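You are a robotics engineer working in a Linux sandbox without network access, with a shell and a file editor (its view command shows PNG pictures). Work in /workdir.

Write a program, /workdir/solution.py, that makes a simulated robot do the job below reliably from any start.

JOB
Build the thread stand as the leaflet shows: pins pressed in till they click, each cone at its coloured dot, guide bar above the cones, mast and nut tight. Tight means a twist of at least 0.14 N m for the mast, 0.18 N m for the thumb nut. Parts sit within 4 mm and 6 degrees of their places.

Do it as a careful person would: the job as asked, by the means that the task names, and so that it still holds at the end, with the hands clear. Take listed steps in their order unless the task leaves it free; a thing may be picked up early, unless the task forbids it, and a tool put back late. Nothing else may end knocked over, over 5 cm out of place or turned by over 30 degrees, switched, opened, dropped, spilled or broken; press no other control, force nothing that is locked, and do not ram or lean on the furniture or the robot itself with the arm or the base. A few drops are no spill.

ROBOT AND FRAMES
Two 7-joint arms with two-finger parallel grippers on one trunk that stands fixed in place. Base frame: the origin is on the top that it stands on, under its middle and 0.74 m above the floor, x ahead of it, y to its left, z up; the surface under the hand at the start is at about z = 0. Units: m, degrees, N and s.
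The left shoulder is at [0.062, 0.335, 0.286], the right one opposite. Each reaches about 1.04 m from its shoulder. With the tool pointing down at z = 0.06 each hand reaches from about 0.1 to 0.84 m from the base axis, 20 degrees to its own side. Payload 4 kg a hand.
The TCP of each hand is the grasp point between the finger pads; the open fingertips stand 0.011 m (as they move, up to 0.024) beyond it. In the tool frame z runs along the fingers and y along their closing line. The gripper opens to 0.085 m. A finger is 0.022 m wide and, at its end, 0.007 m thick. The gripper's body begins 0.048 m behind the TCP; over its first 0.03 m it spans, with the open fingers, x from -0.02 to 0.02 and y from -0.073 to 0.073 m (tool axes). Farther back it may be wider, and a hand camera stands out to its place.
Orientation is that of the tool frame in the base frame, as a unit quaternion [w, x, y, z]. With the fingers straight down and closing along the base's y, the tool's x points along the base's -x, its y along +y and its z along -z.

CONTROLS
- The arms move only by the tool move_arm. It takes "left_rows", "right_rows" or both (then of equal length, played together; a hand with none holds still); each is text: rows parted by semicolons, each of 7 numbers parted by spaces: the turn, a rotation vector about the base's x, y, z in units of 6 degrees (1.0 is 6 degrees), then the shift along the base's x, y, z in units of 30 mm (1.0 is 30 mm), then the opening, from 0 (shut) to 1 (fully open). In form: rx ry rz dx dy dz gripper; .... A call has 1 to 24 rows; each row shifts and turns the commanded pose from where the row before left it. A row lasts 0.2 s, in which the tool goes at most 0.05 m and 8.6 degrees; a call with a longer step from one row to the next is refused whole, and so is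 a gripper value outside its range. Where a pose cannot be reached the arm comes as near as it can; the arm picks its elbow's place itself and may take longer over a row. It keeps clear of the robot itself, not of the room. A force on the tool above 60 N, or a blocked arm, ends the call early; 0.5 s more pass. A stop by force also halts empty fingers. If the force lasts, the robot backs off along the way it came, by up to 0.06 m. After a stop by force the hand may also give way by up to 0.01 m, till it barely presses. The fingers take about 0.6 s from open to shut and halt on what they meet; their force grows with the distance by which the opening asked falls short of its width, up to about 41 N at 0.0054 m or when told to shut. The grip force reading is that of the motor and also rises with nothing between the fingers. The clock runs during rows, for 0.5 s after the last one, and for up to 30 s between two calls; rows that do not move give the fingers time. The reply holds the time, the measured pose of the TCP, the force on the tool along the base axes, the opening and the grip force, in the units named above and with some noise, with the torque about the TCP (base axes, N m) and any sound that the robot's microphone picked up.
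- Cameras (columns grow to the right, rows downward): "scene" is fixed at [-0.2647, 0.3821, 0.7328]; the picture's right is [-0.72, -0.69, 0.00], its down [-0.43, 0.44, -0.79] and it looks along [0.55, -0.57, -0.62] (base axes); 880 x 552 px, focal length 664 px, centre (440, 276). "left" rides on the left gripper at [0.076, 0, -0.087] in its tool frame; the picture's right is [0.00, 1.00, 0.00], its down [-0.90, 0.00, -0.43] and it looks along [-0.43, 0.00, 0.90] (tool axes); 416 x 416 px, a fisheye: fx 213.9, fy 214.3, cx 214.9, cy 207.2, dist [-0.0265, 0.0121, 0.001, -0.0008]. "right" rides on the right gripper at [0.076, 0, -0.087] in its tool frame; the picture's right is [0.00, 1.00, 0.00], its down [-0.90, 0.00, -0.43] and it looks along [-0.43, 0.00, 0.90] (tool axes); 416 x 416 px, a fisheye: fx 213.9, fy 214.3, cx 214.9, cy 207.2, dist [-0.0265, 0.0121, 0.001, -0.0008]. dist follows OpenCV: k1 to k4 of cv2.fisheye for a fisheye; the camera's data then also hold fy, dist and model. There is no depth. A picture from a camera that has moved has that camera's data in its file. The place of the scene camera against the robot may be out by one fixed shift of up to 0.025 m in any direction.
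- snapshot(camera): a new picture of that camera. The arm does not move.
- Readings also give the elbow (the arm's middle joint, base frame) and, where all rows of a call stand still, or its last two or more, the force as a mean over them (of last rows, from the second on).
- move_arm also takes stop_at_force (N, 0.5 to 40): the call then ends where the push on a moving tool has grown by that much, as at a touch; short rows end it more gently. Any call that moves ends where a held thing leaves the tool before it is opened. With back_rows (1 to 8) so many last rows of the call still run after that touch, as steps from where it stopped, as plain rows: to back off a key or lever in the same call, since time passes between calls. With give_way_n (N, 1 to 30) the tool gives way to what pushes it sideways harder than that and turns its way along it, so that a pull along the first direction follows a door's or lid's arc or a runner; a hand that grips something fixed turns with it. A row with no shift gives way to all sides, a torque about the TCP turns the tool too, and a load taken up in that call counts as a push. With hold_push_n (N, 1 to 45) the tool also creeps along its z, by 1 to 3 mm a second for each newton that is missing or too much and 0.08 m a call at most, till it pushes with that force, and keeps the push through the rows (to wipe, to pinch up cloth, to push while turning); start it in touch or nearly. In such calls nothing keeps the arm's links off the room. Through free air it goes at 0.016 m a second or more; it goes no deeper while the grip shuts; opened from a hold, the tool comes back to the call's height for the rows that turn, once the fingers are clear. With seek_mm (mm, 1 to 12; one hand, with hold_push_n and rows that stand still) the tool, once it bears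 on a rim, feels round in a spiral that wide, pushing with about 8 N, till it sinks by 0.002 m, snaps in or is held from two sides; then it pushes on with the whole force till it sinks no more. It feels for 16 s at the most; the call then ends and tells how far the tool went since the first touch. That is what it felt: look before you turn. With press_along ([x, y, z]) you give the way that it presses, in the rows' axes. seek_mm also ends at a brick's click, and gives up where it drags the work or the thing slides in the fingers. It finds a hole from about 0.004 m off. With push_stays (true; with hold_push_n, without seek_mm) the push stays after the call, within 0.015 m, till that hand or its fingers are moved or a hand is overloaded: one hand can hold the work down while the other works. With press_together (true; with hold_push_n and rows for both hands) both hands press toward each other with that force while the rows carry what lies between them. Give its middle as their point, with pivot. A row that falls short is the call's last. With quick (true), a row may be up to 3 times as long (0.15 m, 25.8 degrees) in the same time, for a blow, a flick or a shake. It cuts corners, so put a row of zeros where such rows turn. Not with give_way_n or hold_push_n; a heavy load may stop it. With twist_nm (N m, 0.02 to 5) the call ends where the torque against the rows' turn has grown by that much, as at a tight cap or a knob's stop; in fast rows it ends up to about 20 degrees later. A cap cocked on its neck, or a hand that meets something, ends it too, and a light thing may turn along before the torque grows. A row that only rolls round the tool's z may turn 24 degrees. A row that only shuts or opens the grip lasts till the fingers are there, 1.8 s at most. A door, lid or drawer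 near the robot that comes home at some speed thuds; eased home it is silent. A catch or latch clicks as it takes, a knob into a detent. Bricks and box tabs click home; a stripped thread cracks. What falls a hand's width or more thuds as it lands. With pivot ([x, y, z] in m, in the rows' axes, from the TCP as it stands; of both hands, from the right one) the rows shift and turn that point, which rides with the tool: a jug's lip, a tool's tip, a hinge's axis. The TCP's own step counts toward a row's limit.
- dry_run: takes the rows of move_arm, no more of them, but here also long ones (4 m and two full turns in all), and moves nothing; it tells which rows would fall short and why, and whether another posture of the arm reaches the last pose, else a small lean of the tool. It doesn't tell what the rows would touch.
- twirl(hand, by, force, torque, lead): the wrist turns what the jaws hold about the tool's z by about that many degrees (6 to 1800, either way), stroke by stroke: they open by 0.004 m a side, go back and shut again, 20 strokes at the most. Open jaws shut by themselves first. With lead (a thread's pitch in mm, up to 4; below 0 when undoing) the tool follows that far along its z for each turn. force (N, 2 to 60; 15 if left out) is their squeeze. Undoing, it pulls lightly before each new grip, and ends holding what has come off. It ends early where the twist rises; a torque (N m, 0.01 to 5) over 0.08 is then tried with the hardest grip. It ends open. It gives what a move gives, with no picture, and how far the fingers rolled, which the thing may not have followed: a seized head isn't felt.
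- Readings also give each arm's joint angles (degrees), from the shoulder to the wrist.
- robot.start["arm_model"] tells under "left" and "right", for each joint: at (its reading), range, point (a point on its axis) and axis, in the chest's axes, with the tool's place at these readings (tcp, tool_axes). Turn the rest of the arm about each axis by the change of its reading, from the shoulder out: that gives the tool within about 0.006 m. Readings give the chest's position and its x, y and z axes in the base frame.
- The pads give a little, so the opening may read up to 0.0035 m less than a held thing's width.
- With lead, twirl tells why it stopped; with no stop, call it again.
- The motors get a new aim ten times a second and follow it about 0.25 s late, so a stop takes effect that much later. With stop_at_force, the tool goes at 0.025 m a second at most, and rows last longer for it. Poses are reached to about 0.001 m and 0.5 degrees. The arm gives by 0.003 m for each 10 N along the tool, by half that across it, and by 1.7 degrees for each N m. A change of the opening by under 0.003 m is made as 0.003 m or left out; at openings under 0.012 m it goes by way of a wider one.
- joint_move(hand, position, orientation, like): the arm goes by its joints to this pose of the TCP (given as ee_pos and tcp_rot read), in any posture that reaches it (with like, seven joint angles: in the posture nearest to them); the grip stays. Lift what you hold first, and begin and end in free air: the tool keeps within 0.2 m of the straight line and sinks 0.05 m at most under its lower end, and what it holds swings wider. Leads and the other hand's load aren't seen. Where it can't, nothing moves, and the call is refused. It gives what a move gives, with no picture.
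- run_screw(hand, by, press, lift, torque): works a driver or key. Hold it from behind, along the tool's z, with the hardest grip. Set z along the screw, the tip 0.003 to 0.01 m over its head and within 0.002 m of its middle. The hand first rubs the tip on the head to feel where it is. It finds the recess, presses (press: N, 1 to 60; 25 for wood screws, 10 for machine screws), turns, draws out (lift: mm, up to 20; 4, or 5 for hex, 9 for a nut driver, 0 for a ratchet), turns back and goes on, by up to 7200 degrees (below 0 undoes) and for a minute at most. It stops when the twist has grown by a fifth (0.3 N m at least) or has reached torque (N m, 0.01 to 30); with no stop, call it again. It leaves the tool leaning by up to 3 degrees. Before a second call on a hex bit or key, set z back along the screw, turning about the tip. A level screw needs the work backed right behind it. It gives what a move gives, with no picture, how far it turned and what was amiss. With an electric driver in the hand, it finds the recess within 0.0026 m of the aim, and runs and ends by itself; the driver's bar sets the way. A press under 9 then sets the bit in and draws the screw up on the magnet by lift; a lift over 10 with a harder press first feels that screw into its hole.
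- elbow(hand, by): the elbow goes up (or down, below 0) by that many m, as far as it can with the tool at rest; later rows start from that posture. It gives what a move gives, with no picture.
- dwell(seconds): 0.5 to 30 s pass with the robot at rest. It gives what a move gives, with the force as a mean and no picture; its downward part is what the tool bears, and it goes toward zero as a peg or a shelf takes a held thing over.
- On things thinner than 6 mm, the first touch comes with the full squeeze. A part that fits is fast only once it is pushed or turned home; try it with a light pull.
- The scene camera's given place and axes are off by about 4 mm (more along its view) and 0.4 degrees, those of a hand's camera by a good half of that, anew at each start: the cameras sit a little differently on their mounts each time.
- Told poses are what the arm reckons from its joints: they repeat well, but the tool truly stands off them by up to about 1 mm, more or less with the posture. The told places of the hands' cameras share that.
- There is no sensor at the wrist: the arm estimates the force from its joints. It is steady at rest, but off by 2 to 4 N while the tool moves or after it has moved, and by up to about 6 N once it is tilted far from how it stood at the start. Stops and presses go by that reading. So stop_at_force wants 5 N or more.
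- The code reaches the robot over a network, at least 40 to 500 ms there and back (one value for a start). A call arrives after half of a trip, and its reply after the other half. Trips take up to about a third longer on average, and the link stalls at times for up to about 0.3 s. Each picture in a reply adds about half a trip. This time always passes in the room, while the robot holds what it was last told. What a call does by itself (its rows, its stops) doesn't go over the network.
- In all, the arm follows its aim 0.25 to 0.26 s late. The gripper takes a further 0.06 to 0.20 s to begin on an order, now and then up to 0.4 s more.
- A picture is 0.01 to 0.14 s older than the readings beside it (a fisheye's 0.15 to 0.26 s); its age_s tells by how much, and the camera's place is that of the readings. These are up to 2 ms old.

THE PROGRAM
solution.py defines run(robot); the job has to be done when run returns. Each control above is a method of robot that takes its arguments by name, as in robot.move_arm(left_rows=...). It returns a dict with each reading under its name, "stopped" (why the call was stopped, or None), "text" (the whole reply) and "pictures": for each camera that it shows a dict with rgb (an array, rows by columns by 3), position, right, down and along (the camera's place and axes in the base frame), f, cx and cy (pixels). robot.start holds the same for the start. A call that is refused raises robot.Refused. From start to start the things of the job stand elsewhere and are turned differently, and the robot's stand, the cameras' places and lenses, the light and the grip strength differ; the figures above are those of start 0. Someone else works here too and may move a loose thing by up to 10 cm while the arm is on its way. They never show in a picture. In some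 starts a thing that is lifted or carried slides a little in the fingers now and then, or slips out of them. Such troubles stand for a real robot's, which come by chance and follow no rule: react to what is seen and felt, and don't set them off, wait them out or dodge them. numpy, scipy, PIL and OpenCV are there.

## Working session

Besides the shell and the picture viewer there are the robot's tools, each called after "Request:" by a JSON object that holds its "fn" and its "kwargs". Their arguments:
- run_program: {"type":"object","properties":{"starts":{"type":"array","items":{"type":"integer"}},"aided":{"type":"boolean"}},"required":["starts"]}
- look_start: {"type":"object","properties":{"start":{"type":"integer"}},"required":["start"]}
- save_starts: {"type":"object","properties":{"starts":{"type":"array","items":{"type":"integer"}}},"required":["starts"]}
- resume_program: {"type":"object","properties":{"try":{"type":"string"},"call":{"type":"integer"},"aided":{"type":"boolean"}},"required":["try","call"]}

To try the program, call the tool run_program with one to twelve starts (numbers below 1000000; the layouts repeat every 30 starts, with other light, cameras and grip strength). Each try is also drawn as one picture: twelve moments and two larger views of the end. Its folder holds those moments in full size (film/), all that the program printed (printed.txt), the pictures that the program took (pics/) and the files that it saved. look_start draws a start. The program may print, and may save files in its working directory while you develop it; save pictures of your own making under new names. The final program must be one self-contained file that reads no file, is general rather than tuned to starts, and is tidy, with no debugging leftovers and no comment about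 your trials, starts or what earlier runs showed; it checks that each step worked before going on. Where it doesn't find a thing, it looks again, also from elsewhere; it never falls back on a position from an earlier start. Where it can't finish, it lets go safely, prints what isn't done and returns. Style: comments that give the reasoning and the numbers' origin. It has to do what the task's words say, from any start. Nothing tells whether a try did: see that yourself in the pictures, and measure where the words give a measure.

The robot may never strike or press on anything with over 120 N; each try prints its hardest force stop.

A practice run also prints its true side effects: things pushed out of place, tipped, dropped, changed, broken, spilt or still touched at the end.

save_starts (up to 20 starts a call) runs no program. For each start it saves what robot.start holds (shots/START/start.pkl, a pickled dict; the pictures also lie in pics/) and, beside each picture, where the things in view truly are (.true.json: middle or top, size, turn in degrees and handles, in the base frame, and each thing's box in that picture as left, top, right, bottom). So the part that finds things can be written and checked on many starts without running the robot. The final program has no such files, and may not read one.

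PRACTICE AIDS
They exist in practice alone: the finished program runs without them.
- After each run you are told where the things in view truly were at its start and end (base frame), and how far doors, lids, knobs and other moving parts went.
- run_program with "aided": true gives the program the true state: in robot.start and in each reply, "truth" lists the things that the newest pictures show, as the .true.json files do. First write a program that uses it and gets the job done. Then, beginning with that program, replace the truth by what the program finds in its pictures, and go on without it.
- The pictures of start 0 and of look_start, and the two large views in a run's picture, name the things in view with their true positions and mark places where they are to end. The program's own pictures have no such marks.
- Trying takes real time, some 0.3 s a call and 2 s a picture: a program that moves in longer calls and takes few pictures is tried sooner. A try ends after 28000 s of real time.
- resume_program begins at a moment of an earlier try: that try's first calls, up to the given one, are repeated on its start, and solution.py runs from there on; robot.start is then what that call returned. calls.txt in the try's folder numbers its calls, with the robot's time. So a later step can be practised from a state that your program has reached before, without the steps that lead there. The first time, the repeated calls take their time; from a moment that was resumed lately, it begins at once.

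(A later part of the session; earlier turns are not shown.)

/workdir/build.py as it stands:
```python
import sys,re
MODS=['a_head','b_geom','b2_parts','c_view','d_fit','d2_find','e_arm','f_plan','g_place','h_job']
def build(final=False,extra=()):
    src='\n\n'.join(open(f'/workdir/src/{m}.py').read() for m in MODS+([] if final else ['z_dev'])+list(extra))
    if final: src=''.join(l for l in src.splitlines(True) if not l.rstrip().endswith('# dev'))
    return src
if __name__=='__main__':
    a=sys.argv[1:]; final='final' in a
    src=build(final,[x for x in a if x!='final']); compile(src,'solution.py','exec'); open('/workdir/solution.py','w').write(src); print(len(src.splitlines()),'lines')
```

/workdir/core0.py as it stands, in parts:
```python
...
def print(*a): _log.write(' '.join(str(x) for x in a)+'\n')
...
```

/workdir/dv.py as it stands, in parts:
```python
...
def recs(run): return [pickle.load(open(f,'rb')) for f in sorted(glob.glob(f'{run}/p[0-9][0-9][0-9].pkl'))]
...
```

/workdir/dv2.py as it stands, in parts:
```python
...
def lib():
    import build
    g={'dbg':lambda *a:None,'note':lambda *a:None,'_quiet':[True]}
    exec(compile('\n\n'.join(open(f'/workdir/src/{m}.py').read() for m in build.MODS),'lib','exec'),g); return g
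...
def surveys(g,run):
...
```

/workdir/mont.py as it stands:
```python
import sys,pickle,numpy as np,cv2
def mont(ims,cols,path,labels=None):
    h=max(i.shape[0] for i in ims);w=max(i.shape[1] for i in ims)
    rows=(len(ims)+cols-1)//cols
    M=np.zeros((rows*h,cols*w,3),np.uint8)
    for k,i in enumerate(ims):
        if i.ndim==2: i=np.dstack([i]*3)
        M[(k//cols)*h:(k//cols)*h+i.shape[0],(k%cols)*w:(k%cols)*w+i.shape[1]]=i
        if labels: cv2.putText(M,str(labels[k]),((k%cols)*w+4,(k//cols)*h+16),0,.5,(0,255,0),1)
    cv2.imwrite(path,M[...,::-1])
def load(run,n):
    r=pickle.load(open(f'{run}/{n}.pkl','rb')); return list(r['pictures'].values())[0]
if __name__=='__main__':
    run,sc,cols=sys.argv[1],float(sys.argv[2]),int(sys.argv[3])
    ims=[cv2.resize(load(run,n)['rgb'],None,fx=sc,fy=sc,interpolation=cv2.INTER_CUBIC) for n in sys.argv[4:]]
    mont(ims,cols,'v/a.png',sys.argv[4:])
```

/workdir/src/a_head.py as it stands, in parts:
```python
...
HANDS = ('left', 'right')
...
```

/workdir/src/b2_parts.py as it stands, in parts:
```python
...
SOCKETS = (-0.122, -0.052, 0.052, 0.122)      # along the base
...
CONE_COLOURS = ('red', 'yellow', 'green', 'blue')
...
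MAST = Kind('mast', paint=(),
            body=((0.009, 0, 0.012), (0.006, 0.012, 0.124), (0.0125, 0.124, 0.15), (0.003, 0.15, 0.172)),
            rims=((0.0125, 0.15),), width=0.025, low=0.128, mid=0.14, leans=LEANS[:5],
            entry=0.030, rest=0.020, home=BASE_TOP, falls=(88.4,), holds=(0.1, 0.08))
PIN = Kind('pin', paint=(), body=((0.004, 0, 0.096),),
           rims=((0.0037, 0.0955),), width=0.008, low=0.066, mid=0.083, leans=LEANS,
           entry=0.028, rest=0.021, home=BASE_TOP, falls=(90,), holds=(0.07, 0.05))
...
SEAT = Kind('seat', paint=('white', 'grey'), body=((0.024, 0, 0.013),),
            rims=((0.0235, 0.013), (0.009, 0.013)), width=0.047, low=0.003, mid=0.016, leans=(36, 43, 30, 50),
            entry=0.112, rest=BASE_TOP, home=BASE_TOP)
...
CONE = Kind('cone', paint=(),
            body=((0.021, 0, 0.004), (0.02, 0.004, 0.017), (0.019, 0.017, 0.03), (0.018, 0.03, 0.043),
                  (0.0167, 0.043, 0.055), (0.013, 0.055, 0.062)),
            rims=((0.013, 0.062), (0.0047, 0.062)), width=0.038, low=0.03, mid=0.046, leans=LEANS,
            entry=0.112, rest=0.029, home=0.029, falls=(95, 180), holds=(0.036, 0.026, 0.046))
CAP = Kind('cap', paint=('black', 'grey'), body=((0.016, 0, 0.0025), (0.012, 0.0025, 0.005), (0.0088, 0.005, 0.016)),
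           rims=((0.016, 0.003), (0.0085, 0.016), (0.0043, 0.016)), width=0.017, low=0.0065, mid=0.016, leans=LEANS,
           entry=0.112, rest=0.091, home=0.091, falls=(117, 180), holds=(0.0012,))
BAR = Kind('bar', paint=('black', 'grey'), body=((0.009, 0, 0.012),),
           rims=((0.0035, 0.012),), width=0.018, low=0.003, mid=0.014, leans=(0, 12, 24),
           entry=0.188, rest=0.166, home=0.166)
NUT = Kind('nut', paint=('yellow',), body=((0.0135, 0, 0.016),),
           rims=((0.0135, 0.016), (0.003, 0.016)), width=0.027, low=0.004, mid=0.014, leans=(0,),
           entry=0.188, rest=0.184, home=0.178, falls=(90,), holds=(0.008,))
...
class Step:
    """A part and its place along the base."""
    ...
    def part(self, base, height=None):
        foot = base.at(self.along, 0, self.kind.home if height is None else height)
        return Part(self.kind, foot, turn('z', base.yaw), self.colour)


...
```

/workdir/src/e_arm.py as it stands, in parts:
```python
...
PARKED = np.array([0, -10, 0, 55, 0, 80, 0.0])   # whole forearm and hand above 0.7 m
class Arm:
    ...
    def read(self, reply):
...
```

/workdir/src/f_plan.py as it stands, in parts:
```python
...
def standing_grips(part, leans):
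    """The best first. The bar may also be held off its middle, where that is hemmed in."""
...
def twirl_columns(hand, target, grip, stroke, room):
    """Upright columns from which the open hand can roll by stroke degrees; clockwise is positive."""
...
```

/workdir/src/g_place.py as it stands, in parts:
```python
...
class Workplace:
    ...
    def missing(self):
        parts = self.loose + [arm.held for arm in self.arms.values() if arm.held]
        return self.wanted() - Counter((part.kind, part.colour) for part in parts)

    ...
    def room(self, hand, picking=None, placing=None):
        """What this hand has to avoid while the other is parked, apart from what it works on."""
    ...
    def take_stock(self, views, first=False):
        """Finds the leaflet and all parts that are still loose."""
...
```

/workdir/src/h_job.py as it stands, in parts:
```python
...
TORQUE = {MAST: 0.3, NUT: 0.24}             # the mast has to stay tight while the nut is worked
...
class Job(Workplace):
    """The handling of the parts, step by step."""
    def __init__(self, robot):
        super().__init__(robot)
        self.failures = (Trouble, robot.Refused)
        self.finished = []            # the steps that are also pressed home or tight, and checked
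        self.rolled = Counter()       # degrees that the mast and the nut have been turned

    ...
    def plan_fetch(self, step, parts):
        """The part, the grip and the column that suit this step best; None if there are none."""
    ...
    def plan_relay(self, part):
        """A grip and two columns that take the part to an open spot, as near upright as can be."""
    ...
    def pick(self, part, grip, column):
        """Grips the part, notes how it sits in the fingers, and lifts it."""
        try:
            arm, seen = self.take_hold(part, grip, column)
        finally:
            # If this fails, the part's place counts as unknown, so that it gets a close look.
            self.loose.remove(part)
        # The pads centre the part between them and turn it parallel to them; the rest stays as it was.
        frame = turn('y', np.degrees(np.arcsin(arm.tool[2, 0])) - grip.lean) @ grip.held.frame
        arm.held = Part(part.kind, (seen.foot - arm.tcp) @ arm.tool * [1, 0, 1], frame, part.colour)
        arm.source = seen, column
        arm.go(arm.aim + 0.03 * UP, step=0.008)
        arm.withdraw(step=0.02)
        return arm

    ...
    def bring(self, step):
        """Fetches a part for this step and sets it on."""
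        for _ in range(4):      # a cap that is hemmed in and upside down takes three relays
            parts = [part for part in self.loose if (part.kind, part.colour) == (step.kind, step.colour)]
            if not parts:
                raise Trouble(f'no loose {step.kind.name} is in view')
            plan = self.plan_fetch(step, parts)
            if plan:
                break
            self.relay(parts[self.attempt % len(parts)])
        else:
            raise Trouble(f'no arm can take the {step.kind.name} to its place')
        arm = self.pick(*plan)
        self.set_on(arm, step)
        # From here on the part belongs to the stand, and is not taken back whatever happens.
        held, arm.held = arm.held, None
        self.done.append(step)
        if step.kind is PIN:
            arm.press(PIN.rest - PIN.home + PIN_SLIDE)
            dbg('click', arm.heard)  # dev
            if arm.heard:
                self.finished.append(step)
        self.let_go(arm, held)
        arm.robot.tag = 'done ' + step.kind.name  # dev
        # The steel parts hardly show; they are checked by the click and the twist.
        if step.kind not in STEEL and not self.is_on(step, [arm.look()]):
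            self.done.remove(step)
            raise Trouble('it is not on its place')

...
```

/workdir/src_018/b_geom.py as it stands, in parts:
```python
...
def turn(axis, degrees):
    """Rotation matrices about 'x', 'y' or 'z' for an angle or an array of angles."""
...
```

```bash
cd /workdir && python3 - <<'E'
import re
p='src/h_job.py'; s=open(p).read()
s=s.replace("turn('y', np.degrees(np.arcsin(arm.tool[2, 0])) - grip.lean) @ grip.held.frame","turn('y', grip.lean - np.degrees(np.arcsin(arm.tool[2, 0]))) @ grip.held.frame")
s=s.replace("self.finished = []            # the steps","self.finished = set()         # the steps").replace("self.finished.append(step)","self.finished.add(step)")
open(p,'w').write(s)
E
cat > /tmp/smoke.py <<'E'
import sys,time; sys.path.insert(0,'/workdir')
from dv2 import *
g=lib(); globals().update({k:v for k,v in g.items() if not k.startswith('__')})
def mkjob(run):
    S=surveys(g,run)[0]; r=dv.recs('runs/'+run)[0]
    class R:
        Refused=KeyError
        start=r['read']
    job=Job(R); job.base=S[0].base
    for v in S: job.arms[v.hand].camera=v.camera
    for a in job.arms.values(): a.joints=PARKED.copy()
    colours=dict(zip(SOCKETS,CONE_COLOURS))
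    job.steps=[Step(MAST), *(Step(kind, along, colours[along] if kind is CONE else '') for kind in (PIN, SEAT, CONE, CAP) for along in sorted(SOCKETS, key=abs)),Step(BAR), Step(NUT)]
    job.take_stock(S,first=True)
    return job
if __name__=='__main__':
  for run in sys.argv[1:]:
    t=time.time(); job=mkjob(run); print(run,len(job.loose),job.missing(),round(time.time()-t,1))
    out=[]
    for step in job.steps:
        t=time.time()
        parts=[p for p in job.loose if (p.kind,p.colour)==(step.kind,step.colour)]
        plan=job.plan_fetch(step,parts)
        if plan:
            out.append(f'{step.kind.name} {plan[2].hand[0]} l{plan[1].lean} c{plan[2].cost:.0f} {time.time()-t:.1f}s'); job.loose.remove(plan[0])
        else:
            grip,pick,put=job.plan_relay(parts[0]); out.append(f'{step.kind.name} RELAY {put.top.round(2)} {time.time()-t:.1f}s')
        job.done.append(step)
        if step.kind in TORQUE:
            target=step.part(job.base); grip=next(standing_grips(target,(0,)))
            out.append('tw '+str([sum(len(twirl_columns(h,target,grip,s,job.room(h,placing=step))) for h in HANDS) for s in (720,130,70,-120,-60)]))
    print(' | '.join(out))
E
(python3 /tmp/smoke.py 017_start0 017_start22 017_start13 > /tmp/s1.txt 2>&1 & python3 /tmp/smoke.py 017_start8 017_start28 017_start3 > /tmp/s2.txt 2>&1; wait); cat /tmp/s1.txt /tmp/s2.txt
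```

```text
017_start0 19 Counter() 9.0
mast r l0 c0 0.8s | tw [282, 502, 722, 528, 748] | pin l l0 c5 3.9s | pin l l0 c7 2.2s | pin r l0 c1 1.8s | pin l l0 c15 1.4s | seat l l36 c8 6.1s | seat r l36 c8 4.8s | seat r l36 c8 3.5s | seat r l43 c8 2.3s | cone l l24 c10 2.9s | cone r l-24 c4 2.9s | cone r l0 c2 2.8s | cone r l-24 c4 3.0s | cap l l0 c4 7.3s | cap l l0 c5 5.1s | cap l l0 c7 5.7s | cap l l12 c6 3.9s | bar l l0 c29 0.6s | nut l l0 c4 0.6s | tw [276, 496, 716, 530, 750]
017_start22 19 Counter() 8.8
mast r l12 c0 2.1s | tw [0, 143, 273, 168, 298] | pin r l36 c2 4.8s | pin r l-24 c8 7.7s | pin r l-24 c8 4.6s | pin r l12 c4 2.4s | seat r l36 c8 3.8s | seat r l36 c8 4.7s | seat r l36 c8 2.4s | seat r l36 c20 3.1s | cone r l-36 c7 2.6s | cone r l-24 c3 3.6s | cone r l-36 c8 2.6s | cone r l-12 c1 4.5s | cap r l-36 c8 5.8s | cap r l-24 c8 7.8s | cap r l-36 c8 4.6s | cap r l12 c7 3.4s | bar r l24 c7 0.7s | nut r l0 c8 0.6s | tw [0, 299, 565, 341, 616]
017_start13 19 Counter() 8.7
mast r l12 c0 1.6s | tw [280, 500, 720, 530, 750] | pin l l0 c6 2.5s | pin l l0 c7 2.7s | pin l l-12 c8 2.1s | pin r l0 c0 1.1s | seat l l43 c8 5.2s | seat r l36 c8 4.4s | seat l l30 c8 2.9s | seat r l36 c8 2.2s | cone r l-36 c41 3.0s | cone l l12 c8 2.8s | cone r l-36 c8 2.2s | cone r l-12 c1 3.7s | cap l l0 c5 3.8s | cap l l0 c7 6.8s | cap l l-12 c4 3.6s | cap l l0 c9 3.0s | bar l l12 c45 0.8s | nut l l0 c4 0.6s | tw [306, 546, 786, 576, 816]
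017_start8 19 Counter() 8.8
mast r l0 c0 1.2s | tw [226, 406, 586, 434, 614] | pin l l12 c5 3.9s | pin l l0 c8 2.1s | pin r l0 c0 1.7s | pin l l12 c8 1.5s | seat l l36 c8 5.8s | seat r l36 c7 4.5s | seat l l36 c8 3.8s | seat r l36 c24 2.3s | cone r l-24 c7 3.3s | cone r l-24 c4 2.6s | cone r l0 c2 2.9s | cone r l-36 c9 3.1s | cap l l0 c4 7.1s | cap l l0 c7 4.8s | cap l l0 c7 4.7s | cap r l-24 c8 2.9s | bar l l12 c37 1.1s | nut r l0 c7 0.6s | tw [326, 586, 846, 628, 888]
017_start28 19 Counter() 9.0
mast r l0 c0 1.0s | tw [274, 494, 714, 532, 752] | pin l l0 c3 4.2s | pin l l0 c4 2.9s | pin r l0 c2 1.8s | pin l l0 c6 1.3s | seat r l43 c7 5.2s | seat r l36 c8 4.2s | seat r l36 c10 3.1s | seat r l36 c16 2.3s | cone l l-12 c21 2.7s | cone l l12 c8 3.2s | cone r l-12 c1 3.6s | cone l l12 c8 3.6s | cap l l0 c5 7.3s | cap r l0 c8 7.5s | cap r l0 c8 4.7s | cap r l-24 c8 3.2s | bar r l0 c5 0.2s | nut r l0 c8 0.6s | tw [300, 540, 780, 582, 822]
017_start3 19 Counter() 9.0
mast r l0 c0 0.8s | tw [277, 497, 717, 530, 750] | pin r l0 c1 3.8s | pin l l0 c8 2.6s | pin r l0 c2 1.7s | pin l l12 c8 1.8s | seat l l36 c8 5.1s | seat r l36 c8 2.9s | seat r l36 c20 3.8s | seat r l36 c8 1.8s | cone l l-36 c51 3.8s | cone r l-24 c6 2.3s | cone r l0 c3 2.8s | cone r l-24 c5 2.6s | cap r l0 c5 8.8s | cap l l0 c5 5.9s | cap r l0 c8 5.5s | cap l l12 c8 3.8s | bar r l12 c15 0.5s | nut r l0 c8 0.5s | tw [277, 497, 717, 532, 752]
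```

```bash
cd /workdir && python3 build.py
```

```text
2215 lines
```

Request:
{"fn": "run_program", "kwargs": {"starts": [52,53,45,60]}}

```text
start 52: the program ran to its end; ended at 1804 s after 985 calls; force stops 0; side effects: none; picture: runs/019_start52/film.png
truly, at the start (base frame, m): thread stand base middle [0.219, -0.283, 0.015], turned 84.0 degrees; cone seat middle [0.305, 0.206, 0.007], turned -176.0 degrees; thread cone middle [0.286, -0.488, 0.031], turned 137.0 degrees; spool cap middle [0.469, 0.238, 0.008], turned -157.0 degrees; cone seat middle [0.137, 0.133, 0.007], turned -56.0 degrees; thread cone middle [0.317, -0.279, 0.031], turned -104.0 degrees; spool cap middle [0.301, -0.025, 0.008], turned -117.0 degrees; cone seat middle [0.329, 0.118, 0.007], turned -96.0 degrees; thread cone middle [0.379, -0.441, 0.031], turned -105.0 degrees; spool cap middle [0.246, 0.04, 0.008], turned -52.0 degrees; cone seat middle [0.179, -0.044, 0.007], turned -42.0 degrees; thread cone middle [0.367, -0.377, 0.031], turned -85.0 degrees; spool cap middle [0.268, -0.08, 0.008], turned -78.0 degrees; guide bar middle [0.373, -0.184, 0.006], turned -92.0 degrees; mast middle [0.445, -0.238, 0.098], turned -172.0 degrees; spool pin middle [0.439, 0.03, 0.053], turned 180.0 degrees
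truly, at the end (base frame, m): thread stand base middle [0.219, -0.283, 0.015], turned 84.0 degrees; cone seat middle [0.208, -0.404, 0.023], turned 165.0 degrees; thread cone middle [0.208, -0.404, 0.06], turned 84.0 degrees; spool cap middle [0.232, -0.162, 0.099], turned -157.0 degrees; cone seat middle [0.232, -0.162, 0.023], turned 17.0 degrees; thread cone middle [0.215, -0.334, 0.06], turned 35.0 degrees; spool cap middle [0.225, -0.23, 0.099], turned -104.0 degrees; cone seat middle [0.214, -0.334, 0.023], turned -72.0 degrees; thread cone middle [0.225, -0.23, 0.06], turned -128.0 degrees; spool cap middle [0.207, -0.405, 0.099], turned -173.0 degrees; cone seat middle [0.225, -0.231, 0.023], turned -30.0 degrees; thread cone middle [0.233, -0.161, 0.06], turned -61.0 degrees; spool cap middle [0.215, -0.334, 0.099], turned -72.0 degrees; guide bar middle [0.22, -0.284, 0.172], turned -94.0 degrees; mast middle [0.219, -0.283, 0.102], turned -140.0 degrees; thumb nut middle [0.219, -0.283, 0.186], turned -20.0 degrees
The thread stand is built.

start 53: the program ran to its end; ended at 1762 s after 850 calls; force stops 0; side effects: none; picture: runs/019_start53/film.png
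truly, at the start (base frame, m): thread stand base middle [0.31, -0.187, 0.015], turned -90.0 degrees; cone seat middle [0.213, 0.014, 0.007], turned -82.0 degrees; thread cone middle [0.428, -0.553, 0.031], turned -82.0 degrees; spool cap middle [0.283, 0.05, 0.008], turned 44.0 degrees; cone seat middle [0.133, 0.145, 0.007], turned 77.0 degrees; thread cone middle [0.221, -0.382, 0.031], turned -51.0 degrees; spool cap middle [0.545, 0.14, 0.008], turned 0.0 degrees; cone seat middle [0.367, 0.024, 0.007], turned -61.0 degrees; thread cone middle [0.442, -0.437, 0.031], turned -101.0 degrees; spool cap middle [0.152, -0.226, 0.008], turned -28.0 degrees; cone seat middle [0.272, 0.123, 0.007], turned -34.0 degrees; thread cone middle [0.309, -0.485, 0.031], turned -113.0 degrees; spool cap middle [0.092, -0.12, 0.008], turned 42.0 degrees; guide bar middle [0.382, -0.27, 0.006], turned -90.0 degrees; mast middle [0.443, -0.317, 0.098], turned -174.0 degrees; spool pin middle [0.442, -0.088, 0.053], turned 177.0 degrees
truly, at the end (base frame, m): thread stand base middle [0.31, -0.187, 0.015], turned -90.0 degrees; cone seat middle [0.309, -0.136, 0.023], turned -136.0 degrees; thread cone middle [0.309, -0.065, 0.06], turned -40.0 degrees; spool cap middle [0.309, -0.135, 0.099], turned 1.0 degrees; cone seat middle [0.31, -0.309, 0.023], turned 71.0 degrees; thread cone middle [0.309, -0.135, 0.06], turned -57.0 degrees; spool cap middle [0.309, -0.239, 0.099], turned 9.0 degrees; cone seat middle [0.309, -0.065, 0.023], turned -85.0 degrees; thread cone middle [0.309, -0.239, 0.06], turned -35.0 degrees; spool cap middle [0.309, -0.309, 0.099], turned -3.0 degrees; cone seat middle [0.31, -0.239, 0.023], turned 23.0 degrees; thread cone middle [0.308, -0.309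, 0.06], turned -65.0 degrees; spool cap middle [0.31, -0.065, 0.099], turned 50.0 degrees; guide bar middle [0.31, -0.187, 0.172], turned -89.0 degrees; mast middle [0.31, -0.187, 0.102], turned -165.0 degrees; spool pin middle [0.309, -0.239, 0.065], turned 175.0 degrees
pin at socket 4: the part slipped out of the fingers
pin at socket 4: the left arm finds no clear way
The thread stand is built.

start 45: the program ran to its end; ended at 1615 s after 820 calls; force stops 0; side effects: none; picture: runs/019_start45/film.png
truly, at the start (base frame, m): thread stand base middle [0.245, -0.235, 0.015], turned -90.0 degrees; cone seat middle [0.129, -0.237, 0.007], turned 84.0 degrees; thread cone middle [0.4, -0.666, 0.031], turned 145.0 degrees; spool cap middle [0.154, -0.139, 0.008], turned 82.0 degrees; cone seat middle [0.071, -0.153, 0.007], turned -69.0 degrees; thread cone middle [0.088, -0.434, 0.031], turned -117.0 degrees; spool cap middle [0.298, 0.068, 0.008], turned -136.0 degrees; cone seat middle [0.21, 0.006, 0.007], turned -53.0 degrees; thread cone middle [0.405, -0.503, 0.031], turned 26.0 degrees; spool cap middle [0.421, 0.019, 0.008], turned -97.0 degrees; cone seat middle [0.124, 0.081, 0.007], turned 4.0 degrees; thread cone middle [0.253, -0.462, 0.031], turned -120.0 degrees; spool cap middle [0.118, -0.08, 0.008], turned -16.0 degrees; guide bar middle [0.315, -0.261, 0.006], turned -90.0 degrees; mast middle [0.401, -0.393, 0.098], turned -166.0 degrees; spool pin middle [0.429, -0.152, 0.053], turned 171.0 degrees
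truly, at the end (base frame, m): thread stand base middle [0.245, -0.236, 0.015], turned -90.0 degrees; cone seat middle [0.245, -0.183, 0.023], turned 31.0 degrees; thread cone middle [0.245, -0.114, 0.06], turned 145.0 degrees; spool cap middle [0.244, -0.288, 0.099], turned 85.0 degrees; cone seat middle [0.245, -0.113, 0.023], turned -7.0 degrees; thread cone middle [0.245, -0.183, 0.06], turned 46.0 degrees; spool cap middle [0.245, -0.359, 0.099], turned -131.0 degrees; cone seat middle [0.245, -0.288, 0.023], turned -51.0 degrees; thread cone middle [0.244, -0.288, 0.06], turned 116.0 degrees; spool cap middle [0.245, -0.184, 0.099], turned -96.0 degrees; cone seat middle [0.245, -0.357, 0.023], turned -13.0 degrees; thread cone middle [0.246, -0.359, 0.06], turned -65.0 degrees; spool cap middle [0.245, -0.114, 0.099], turned 7.0 degrees; guide bar middle [0.246, -0.236, 0.172], turned -88.0 degrees; mast middle [0.245, -0.236, 0.102], turned -122.0 degrees; spool pin middle [0.245, -0.184, 0.064], turned 141.0 degrees
seat at socket 2: the seat is no longer where it was
The thread stand is built.

start 60: the program ran to its end; ended at 1865 s after 983 calls; force stops 0; side effects: none; picture: runs/019_start60/film.png
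truly, at the start (base frame, m): thread stand base middle [0.245, -0.135, 0.015], turned -90.0 degrees; cone seat middle [0.364, 0.034, 0.007], turned 3.0 degrees; thread cone middle [0.368, -0.571, 0.031], turned 122.0 degrees; spool cap middle [0.162, -0.007, 0.008], turned -55.0 degrees; cone seat middle [0.362, 0.188, 0.007], turned 100.0 degrees; thread cone middle [0.186, -0.42, 0.031], turned -45.0 degrees; spool cap middle [0.072, -0.099, 0.008], turned 70.0 degrees; cone seat middle [0.253, 0.136, 0.007], turned -102.0 degrees; thread cone middle [0.371, -0.415, 0.031], turned -117.0 degrees; spool cap middle [0.429, 0.19, 0.008], turned -54.0 degrees; cone seat middle [0.14, 0.082, 0.007], turned -57.0 degrees; thread cone middle [0.279, -0.483, 0.031], turned -69.0 degrees; spool cap middle [0.121, -0.186, 0.008], turned 146.0 degrees; guide bar middle [0.328, -0.205, 0.006], turned -91.0 degrees; mast middle [0.409, -0.285, 0.098], turned 164.0 degrees; spool pin middle [0.413, -0.036, 0.053], turned -178.0 degrees
truly, at the end (base frame, m): thread stand base middle [0.245, -0.135, 0.015], turned -90.0 degrees; cone seat middle [0.245, -0.083, 0.023], turned -58.0 degrees; thread cone middle [0.245, -0.013, 0.06], turned 122.0 degrees; spool cap middle [0.245, -0.084, 0.099], turned -62.0 degrees; cone seat middle [0.245, -0.013, 0.023], turned 93.0 degrees; thread cone middle [0.246, -0.084, 0.06], turned -53.0 degrees; spool cap middle [0.245, -0.014, 0.099], turned 82.0 degrees; cone seat middle [0.245, -0.188, 0.023], turned -60.0 degrees; thread cone middle [0.244, -0.188, 0.06], turned -45.0 degrees; spool cap middle [0.245, -0.187, 0.099], turned -60.0 degrees; cone seat middle [0.245, -0.258, 0.023], turned -86.0 degrees; thread cone middle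 [0.245, -0.258, 0.06], turned -105.0 degrees; spool cap middle [0.245, -0.258, 0.099], turned 173.0 degrees; guide bar middle [0.244, -0.136, 0.172], turned -88.0 degrees; mast middle [0.245, -0.135, 0.102], turned -116.0 degrees; spool pin middle [0.245, -0.187, 0.065], turned 174.0 degrees
seat at socket 1: the seat does not go on
The thread stand is built.
```

```bash
cd /workdir; python3 st.py '019_*' -s; grep -h '^shown' runs/019_*/log.txt | awk '{k=$2; $1="";$2=""; a[k]=a[k] $0} END{for(k in a) print k, a[k]}' | tr -d '[]' | tr -s ' '
```

```text
019_start45 
   seat at 2: #289 p042 TROUBLE the seat is no longer where it was
   seat at 2: #328 p054 note inspect seat 0.6101529 [-0.0263 -0.1418  0.0065] 0 0
   seat at 4: 5 touches 26.6 26.5 26.5 26.1 16.0
   cap at 3: #640 p093 early 0.1497
   cap at 3: 2 touches 136 90.8
   nut: #819 p117 note skew 2.5125 0.3758
019_start52 
   pin at 3: #292 p044 slide -0.1003
   pin at 3: 5 touches 26.1 27.9 28.0 25.9 20.9
   nut: #796 p105 slide -0.0002
   nut: #984 p126 note skew 1.8531 0.3896
   nut: 5 touches 187 188 187 188 184
019_start53 
   pin at 3: #200 p034 slide 0.001
   pin at 3: 4 touches 25.8 28.0 26.3 20.5
   pin at 1: #246 p037 slide -0.1997
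   pin at 1: 4 touches 26.7 27.8 26.7 20.3
   pin at 4: #272 p038 TROUBLE the part slipped out of the fingers
   pin at 4: #305 p047 TROUBLE the left arm finds no clear way
   pin at 4: #344 p059 note inspect pin 0.5377956 [ 0.486  -0.2463  0.004 ] 90 44
   seat at 3: 2 touches 26.6 16.5
   nut: #849 p125 note skew 0.9701 0.4485
019_start60 
   pin at 3: #208 p035 slide 0.1003
   pin at 3: 7 touches 25.8 28.1 26.7 26.5 20.6
   pin at 1: #269 p038 slide 0.1003
   pin at 1: 4 touches 26.6 28.1 25.9 21.2
   pin at 4: #313 p041 slide 0.101
   pin at 4: 7 touches 25.9 28.1 26.5 27.2 20.8
   seat at 1: 19 touches 26.6 27.1 27.1 27.8 27.8
   seat at 1: #516 p052 TROUBLE the seat does not go on
   seat at 1: #523 p053 note down -0.0003 0 [ 1.2 -1.2  2.4]
   seat at 1: #564 p064 note inspect seat 0.7434179 [0.363  0.187  0.0065] 0 0
   seat at 1: 2 touches 26.4 16.0
   nut: #982 p119 note skew 1.7631 0.4578
base close bar     n=  4 [0.31 0.32 0.33 0.38 0.4 ]
base high bar      n=  4 [0.28 0.29 0.33 0.37 0.38]
base high cap      n= 16 [0.32 0.35 0.37 0.45 0.47]
base high cone     n= 16 [0.43 0.44 0.45 0.48 0.52]
base high mast     n=  4 [0.39 0.39 0.41 0.43 0.43]
base high nut      n=  4 [0.32 0.33 0.34 0.36 0.37]
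base high pin      n= 16 [0.29 0.34 0.4  0.46 0.48]
base high seat     n= 17 [0.33 0.37 0.41 0.49 0.52]
base over bar      n=  4 [0.3  0.3  0.33 0.38 0.39]
base over cap      n= 16 [0.31 0.34 0.37 0.45 0.47]
base over cone     n= 16 [0.42 0.44 0.46 0.49 0.53]
base over mast     n=  4 [0.42 0.42 0.43 0.45 0.46]
base over nut      n=  4 [0.32 0.33 0.34 0.36 0.37]
base over pin      n= 16 [0.3  0.35 0.42 0.48 0.5 ]
base over seat     n= 17 [0.32 0.36 0.42 0.48 0.52]
base survey        n=  4 [0.34 0.35 0.38 0.46 0.49]
base twirl mast    n= 20 [0.37 0.38 0.43 0.46 0.47]
base twirl nut     n= 29 [0.29 0.31 0.32 0.37 0.4 ]
hover bar          n=  4 [0.31 0.31 0.34 0.4  0.42]
hover cap          n= 16 [0.34 0.37 0.41 0.55 0.58]
hover cone         n= 16 [0.44 0.45 0.62 0.77 0.82]
hover mast         n=  4 [0.33 0.34 0.36 0.39 0.4 ]
hover nut          n=  4 [0.37 0.37 0.41 0.44 0.44]
hover off bar      n=  4 [0.55 0.58 1.08 1.78 1.88]
hover off cap      n= 16 [0.29 0.68 2.38 3.12 4.64]
hover off cone     n= 16 [0.54 0.66 1.3  2.26 2.36]
hover off mast     n=  4 [0.65 0.77 1.08 1.48 1.64]
hover off nut      n=  4 [0.16 0.3  1.03 1.78 1.94]
hover off pin      n= 16 [0.68 0.78 1.3  2.06 3.41]
hover off seat     n= 18 [0.23 0.38 1.03 1.77 1.82]
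hover pin          n= 16 [0.25 0.31 0.39 0.51 0.56]
hover seat         n= 18 [0.1  0.54 0.66 0.79 0.79]
press force        n= 89 [ 0.8   3.28  8.4  11.5  13.4 ]
refused            n=  1 [1. 1. 1. 1. 1.]
rolled mast        n=  4 [1411.  1417.3 1437.  1442.  1442. ]
rolled nut         n=  4 [2091.  2112.3 2171.5 2195.  2201. ]
touches bar        n=  4 [1. 1. 1. 1. 1.]
touches cap        n= 16 [1. 1. 1. 1. 2.]
touches cone       n= 16 [1. 1. 1. 1. 1.]
touches mast       n=  4 [1. 1. 1. 1. 1.]
touches nut        n=  4 [1.  1.  1.  3.8 5. ]
touches pin        n= 16 [1. 1. 1. 6. 7.]
touches seat       n= 17 [ 1.   1.   1.   3.2 19. ]
width bar          n=  4 [17.9  17.9  17.95 18.   18.  ]
width cap          n= 16 [16.8  17.   17.6  17.95 18.  ]
width cone         n= 16 [35.6  35.75 36.45 37.2  37.6 ]
width mast         n=  4 [24.3  24.33 24.6  24.8  24.8 ]
width nut          n=  4 [27.2  27.32 27.8  28.07 28.1 ]
width pin          n= 17 [7.6 7.6 8.  8.  8. ]
width seat         n= 17 [45.6  45.84 46.4  48.   48.1 ]
cap 0.72 0.81 0.7 0.83 0.75 0.84 0.72 0.71 0.76 0.86 0.81 0.79 0.68 0.79 0.73 0.8
nut 0.92 0.82 0.9 0.88
seat 0.92 0.67 0.92 0.96 0.82 0.87 0.96 0.95 0.9 0.88 0.94 0.83 0.95 0.96 0.95 0.86
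cone 0.9 0.83 0.61 0.67 0.76 0.76 0.76 0.65 0.83 0.74 0.72 0.75 0.62 0.41 0.63 0.84
bar 0.84 0.83 0.84 0.84
```

View /workdir/runs/019_start53/film.png

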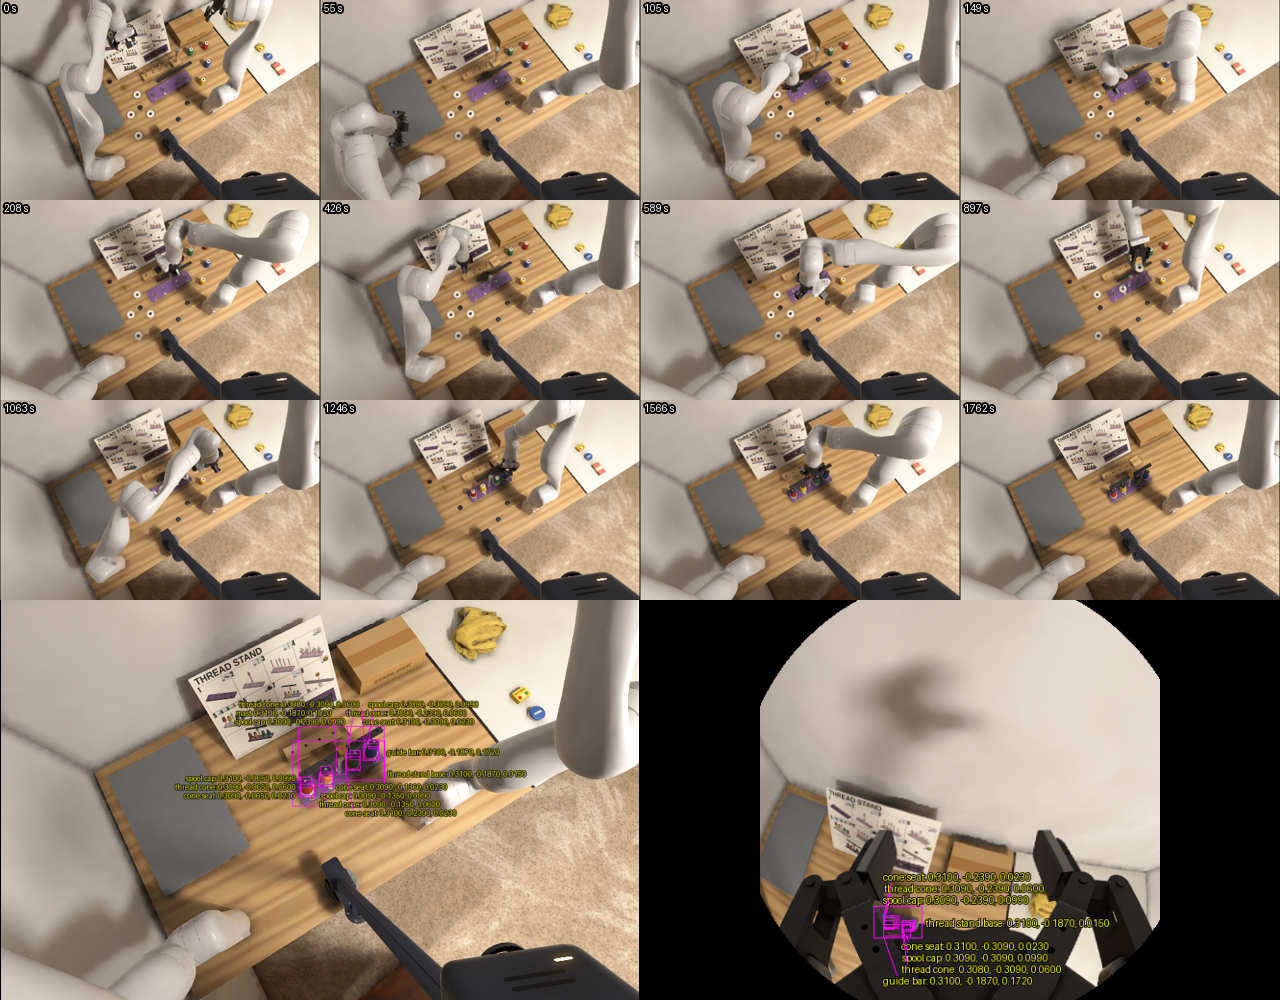

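```bash
cd /workdir && python3 lg.py 019_start60 438 462 | cut -c1-250; grep -A200 '#462 ' runs/019_start60/log.txt | grep '^touch' | head -16;  python3 lg.py 019_start60 565 592 | grep -v '^  #'; python3 lg.py 019_start45 634 650 | cut -c1-260
```

```text
  #438 {left: 1x[0.00 0.00 0.13 0.00]} | t=820.2 p=[0.252, 063, 0.0571] F=[1.5, -0.1, 1.3] w=0.048 g=28.6 J=[28.0, 40.8, -6.2, 121.0, -55.8, 39.1, 149.6] stop=None []
  #439 {left: 1x[-0.08 -0.08 0.00 0.00]} | t=821.1 p=[0.2485, 096, 0.0565] F=[2.7, -0.3, 2.2] w=0.048 g=28.6 J=[28.5, 40.9, -6.5, 121.2, -56.2, 38.7, 149.4] stop=None []
  #440 {left: 1x[0.02 0.02 0.00 0.00]} | t=822.0 p=[0.2496, 087, 0.0568] F=[2.5, -0.5, 2.0] w=0.048 g=28.8 J=[28.3, 40.9, -6.5, 121.1, -56.1, 38.8, 149.5] stop=None []
  #441 {left: 1x[0 0 0.00 0.00]} | t=822.8 p=[0.2495, 087, 0.0568] F=[2.5, -0.5, 2.0] w=0.048 g=29.5 J=[28.3, 40.9, -6.5, 121.1, -56.1, 38.8, 149.5] stop=None []
  #442 {left: 10x[0.00 0.00 -0.07 0.00], stop_at_force: 6} | t=824.2 p=[0.2496, 086, 0.0529] F=[1.2, -1.0, -0.2] w=0.048 g=28.4 J=[28.1, 41.5, -6.8, 121.1, -56.4, 38.3, 150.0] stop=stopped in row 4 (left hand): the force on the tool changed by as muc
touch seat [ 0.2915  0.3603 27.0918] [ 1.2 -1.  -0.2] False
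  #443 {left: 1x[0.00 0.00 0.13 0.00]} | t=825.1 p=[0.2495, 087, 0.0575] F=[0.2, -0.2, 1.4] w=0.048 g=28.8 J=[28.2, 40.8, -6.6, 121.1, -55.9, 38.8, 149.2] stop=None []
  #444 {left: 1x[0.01 0.07 0.00 0.00]} | t=826.0 p=[0.2493, 066, 0.057] F=[0.7, -0.5, 1.7] w=0.048 g=28.7 J=[27.9, 40.8, -6.7, 121.4, -55.9, 38.7, 149.6] stop=None []
  #445 {left: 1x[0.01 0.00 0.00 0.00]} | t=826.8 p=[0.2502, 068, 0.0571] F=[0.2, 0.4, 2.1] w=0.048 g=29.0 J=[27.9, 40.8, -6.6, 121.2, -55.7, 38.9, 149.4] stop=None []
  #446 {left: 1x[-0.01 0.01 0.00 0.00]} | t=827.7 p=[0.2498, 069, 0.0572] F=[0.8, 0.3, 2.1] w=0.048 g=28.4 J=[27.9, 40.8, -6.6, 121.2, -55.8, 38.8, 149.4] stop=None []
  #447 {left: 10x[0.00 0.00 -0.07 0.00], stop_at_force: 6} | t=829.3 p=[0.25, 067, 0.0517] F=[0.7, -1.5, 1.0] w=0.048 g=28.7 J=[27.5, 41.7, -7.1, 121.3, -56.3, 38.0, 150.3] stop=stopped in row 5 (left hand): the force on the tool changed by as much a
touch seat [ 0.1758 -0.3291 25.8982] [ 0.7 -1.5  1. ] False
  #448 {left: 1x[0.00 0.00 0.13 0.00]} | t=830.2 p=[0.25, 068, 0.0562] F=[1.5, -0.2, 2.5] w=0.048 g=28.7 J=[27.7, 41.0, -6.9, 121.3, -55.8, 38.5, 149.5] stop=None []
  #449 {left: 1x[-0.03 -0.02 0.00 0.00]} | t=831.0 p=[0.2482, 066, 0.0558] F=[1.3, -0.6, 3.3] w=0.048 g=28.5 J=[27.7, 41.0, -7.1, 121.5, -56.0, 38.3, 149.7] stop=None []
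  #450 {left: 1x[0.02 -0.03 0.00 0.00]} | t=831.9 p=[0.2495, 077, 0.0559] F=[1.6, -0.6, 3.6] w=0.048 g=28.7 J=[27.8, 41.0, -7.0, 121.3, -55.9, 38.4, 149.5] stop=None []
  #451 {left: 1x[-0.02 0.00 0.00 0.00]} | t=832.8 p=[0.2493, 075, 0.0558] F=[1.8, -0.7, 3.6] w=0.048 g=28.5 J=[27.8, 41.0, -7.0, 121.3, -55.9, 38.4, 149.5] stop=None []
  #452 {left: 9x[0.00 0.00 -0.08 0.00], stop_at_force: 6} | t=834.2 p=[0.249, 074, 0.0524] F=[0.7, -0.5, 1.5] w=0.048 g=28.8 J=[27.5, 41.6, -7.4, 121.3, -56.2, 37.8, 150.0] stop=stopped in row 4 (left hand): the force on the tool changed by as much a
touch seat [ 0.1556  0.1339 26.5918] [ 0.7 -0.5  1.5] False
  #453 {left: 1x[0.00 0.00 0.13 0.00]} | t=835.1 p=[0.249, 076, 0.0568] F=[0.7, -1.0, 2.1] w=0.048 g=28.9 J=[27.6, 40.9, -7.2, 121.3, -55.7, 38.3, 149.3] stop=None []
  #454 {left: 1x[0.05 -0.05 0.00 0.00]} | t=835.9 p=[0.2506, 093, 0.0562] F=[1.1, 0.5, 1.3] w=0.048 g=28.4 J=[27.8, 41.1, -7.1, 120.9, -55.5, 38.5, 148.9] stop=None []
  #455 {left: 9x[0.00 0.00 -0.08 0.00], stop_at_force: 6} | t=837.4 p=[0.2505, 085, 0.0522] F=[2.3, 0.8, 2.5] w=0.048 g=28.7 J=[27.5, 41.7, -7.5, 121.0, -55.9, 37.9, 149.6] stop=stopped in row 4 (left hand): the force on the tool changed by as much a
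touch seat [-0.2794  0.7704 26.3918] [2.3 0.8 2.5] False
  #456 {left: 1x[0.00 0.00 0.13 0.00]} | t=838.3 p=[0.2503, 092, 0.0568] F=[1.2, -0.2, 1.6] w=0.048 g=28.3 J=[27.6, 41.0, -7.4, 121.0, -55.4, 38.4, 148.8] stop=None []
  #457 {left: 1x[0.04 0.03 0.00 0.00]} | t=839.1 p=[0.252, 086, 0.0564] F=[0.1, -1.8, 1.7] w=0.048 g=28.4 J=[27.5, 41.1, -7.2, 120.7, -55.1, 38.6, 148.7] stop=None []
  #458 {left: 1x[0 0.01 0.00 0.00]} | t=840.0 p=[0.2518, 087, 0.0563] F=[0.2, -1.8, 1.6] w=0.048 g=28.4 J=[27.6, 41.1, -7.3, 120.7, -55.2, 38.6, 148.7] stop=None []
  #459 {left: 1x[0 0.01 0.00 0.00]} | t=840.8 p=[0.2519, 074, 0.056] F=[1.1, -1.0, 1.2] w=0.048 g=29.0 J=[27.3, 41.1, -7.3, 120.9, -55.2, 38.5, 149.0] stop=None []
  #460 {left: 9x[0.00 0.00 -0.08 0.00], stop_at_force: 6} | t=842.3 p=[0.2513, 076, 0.0528] F=[1.5, 0.1, 2.4] w=0.048 g=28.7 J=[27.2, 41.7, -7.7, 120.9, -55.5, 37.9, 149.4] stop=stopped in row 4 (left hand): the force on the tool changed by as much a
touch seat [-0.4791  0.5564 26.9918] [1.5 0.1 2.4] False
  #461 {left: 1x[0.00 0.00 0.13 0.00]} | t=843.1 p=[0.2512, 074, 0.0574] F=[0.4, -0.1, 0.2] w=0.048 g=28.9 J=[27.3, 41.0, -7.5, 120.9, -55.0, 38.4, 148.7] stop=None []
  #462 {left: 1x[0.03 0.05 0.00 0.00]} | t=843.9 p=[0.2532, 06, 0.0568] F=[1.8, 0.6, 0.4] w=0.048 g=28.3 J=[27.0, 41.1, -7.4, 120.8, -54.8, 38.7, 148.8] stop=None []
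touch seat [-1.82000e-02 -2.85100e-01  2.77918e+01] [ 1.6 -0.3  2.3] False
touch seat [ 0.589  -0.4302 27.8943] [ 0.9 -1.3  3.5] False
touch seat [-7.34200e-01  1.04000e-02  2.78918e+01] [2.  0.8 3.5] False
touch seat [ 0.2411 -0.3266 27.9918] [ 0.1 -0.7  1.7] False
touch seat [ 0.1148  0.1849 27.3897] [1.3 1.2 1.9] False
touch seat [-0.0645 -0.5831 28.3918] [2.1 0.8 3.4] False
touch seat [-0.1835  0.1924 28.1918] [ 1.2 -0.5  4. ] False
touch seat [-0.477  -0.0774 27.6918] [ 2.3 -1.1  1.8] False
touch seat [ 0.06   -0.5021 27.6918] [2.3 0.4 3.3] False
touch seat [-0.8464 -0.2324 27.8918] [ 0.9 -0.3  2.3] False
touch seat [ 0.7186  0.9387 27.7918] [1.2 0.9 2.7] False
touch seat [ 0.258  -0.2484 27.7918] [1.4 0.7 2.3] False
touch seat [ 0.146  -0.1911 26.4155] [ 0.7 -0.1  2. ] False
touch seat [-0.5515 -0.3211 16.0201] [ 1.2 -0.6  3.5] False
hover seat 0.7745 [-0.328  0.   ] 0.0
width seat 48.0 47.0
base fit 0.4636 [-0.59   -0.3933] 0.0
base fit 0.4746 [0.3473 0.1736] 0.0
touch seat [ 0.146  -0.1911 26.4155] [ 0.7 -0.1  2. ] False
touch seat [-0.5515 -0.3211 16.0201] [ 1.2 -0.6  3.5] False
  #635 snap p092 left high cap real=1241
base fit 0.366 [-0.753  -0.5647] -0.0578
  #636 {left: 3x[0 0 -0.52 0.00]} | t=1183.5 p=[0.2454, -0.2887, 0.2026] F=[-1.2, -1.1, 3.2] w=0.0168 g=23.0 J=[73.0, 52.4, -0.5, 43.1, 0.4, 84.6, 40.2] stop=None []
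  #638 snap p093 left over cap real=1245
base fit 0.3621 [0.     0.1655] -0.0508
  #639 {left: 1x[0 0.01 0.00 0.00]} | t=1185.9 p=[0.2454, -0.2886, 0.2029] F=[-1.4, -0.9, 2.6] w=0.0168 g=22.9 J=[73.1, 52.4, -0.5, 43.1, 0.4, 84.6, 40.2] stop=None []
  #640 {left: 14x[0.00 0.00 -0.13 0.00], stop_at_force: 6} | t=1188.0 p=[0.2453, -0.2878, 0.1805] F=[0.6, -0.8, 3.2] w=0.0168 g=22.7 J=[73.0, 52.8, -0.6, 46.3, 0.5, 80.9, 40.2] stop=stopped in row 7 (left hand): the force on the tool changed by as much as was 
early 0.1497
  #641 {left: 1x[0.00 0.00 0.13 0.00]} | t=1188.8 p=[0.2452, -0.2879, 0.1848] F=[3.8, -2.3, 0.0] w=0.0168 g=22.7 J=[73.0, 52.7, -0.7, 45.8, 0.6, 81.6, 40.1] stop=None []
  #642 {left: 24x[0.00 0.00 -0.08 0.00], stop_at_force: 6} | t=1191.3 p=[0.2452, -0.2883, 0.1666] F=[2.5, -0.9, 1.1] w=0.0168 g=22.6 J=[72.9, 53.4, -0.8, 47.8, 0.7, 78.9, 40.1] stop=stopped in row 9 (left hand): the force on the tool changed by as much as was 
touch cap [-3.360000e-02 -2.582000e-01  1.358007e+02] [ 2.5 -0.9  1.1] False
  #643 {left: 1x[0.00 0.00 0.13 0.00]} | t=1192.1 p=[0.2454, -0.2884, 0.171] F=[2.3, -2.8, 1.8] w=0.0168 g=22.5 J=[72.9, 53.2, -0.8, 47.3, 0.7, 79.6, 40.1] stop=None []
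  #644 {left: 1x[0.01 0.05 0.00 0.00]} | t=1192.8 p=[0.2462, -0.2862, 0.1705] F=[2.7, -2.0, 2.5] w=0.0168 g=23.0 J=[72.8, 52.9, -0.9, 48.0, 0.7, 79.2, 40.2] stop=None []
  #645 {left: 1x[-0.01 -0.01 0.00 0.00]} | t=1193.7 p=[0.2461, -0.2863, 0.1706] F=[2.7, -2.0, 2.5] w=0.0168 g=22.4 J=[72.8, 53.0, -0.9, 48.0, 0.7, 79.2, 40.2] stop=None []
  #646 {left: 1x[0 -0.01 0.00 0.00]} | t=1194.5 p=[0.2453, -0.287, 0.1704] F=[2.6, -1.6, 3.7] w=0.0168 g=22.3 J=[72.9, 53.0, -0.9, 47.8, 0.7, 79.3, 40.1] stop=None []
  #647 {left: 23x[0.00 0.00 -0.08 0.00], stop_at_force: 6} | t=1199.7 p=[0.2457, -0.2876, 0.1216] F=[2.5, -0.4, 3.2] w=0.0168 g=23.1 J=[72.7, 55.3, -1.2, 52.2, 1.1, 72.6, 39.9] stop=stopped in row 23 (left hand): the force on the tool changed by as much as was
touch cap [-0.185  -0.9668 90.8003] [ 2.5 -0.4  3.2] False
  #648 {left: 1x[0.31]} | t=1200.7 p=[0.2451, -0.2867, 0.1217] F=[0.8, -2.4, 3.1] w=0.0271 g=0.1 J=[72.7, 55.1, -1.2, 52.6, 1.1, 72.4, 39.9] stop=None []
  #649 {left: 2x[0.00 0.00 0.23 0.31]} | t=1201.7 p=[0.2448, -0.2867, 0.1354] F=[1.8, -2.1, 1.6] w=0.0271 g=0.0 J=[72.7, 54.4, -1.3, 51.5, 1.1, 74.2, 39.8] stop=None []
  #650 {left: 1x[0.20]} | t=1202.7 p=[0.2449, -0.2868, 0.1356] F=[2.2, -1.7, 1.4] w=0.0168 g=0.0 J=[72.7, 54.4, -1.3, 51.4, 1.1, 74.3, 39.8] stop=None []
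```

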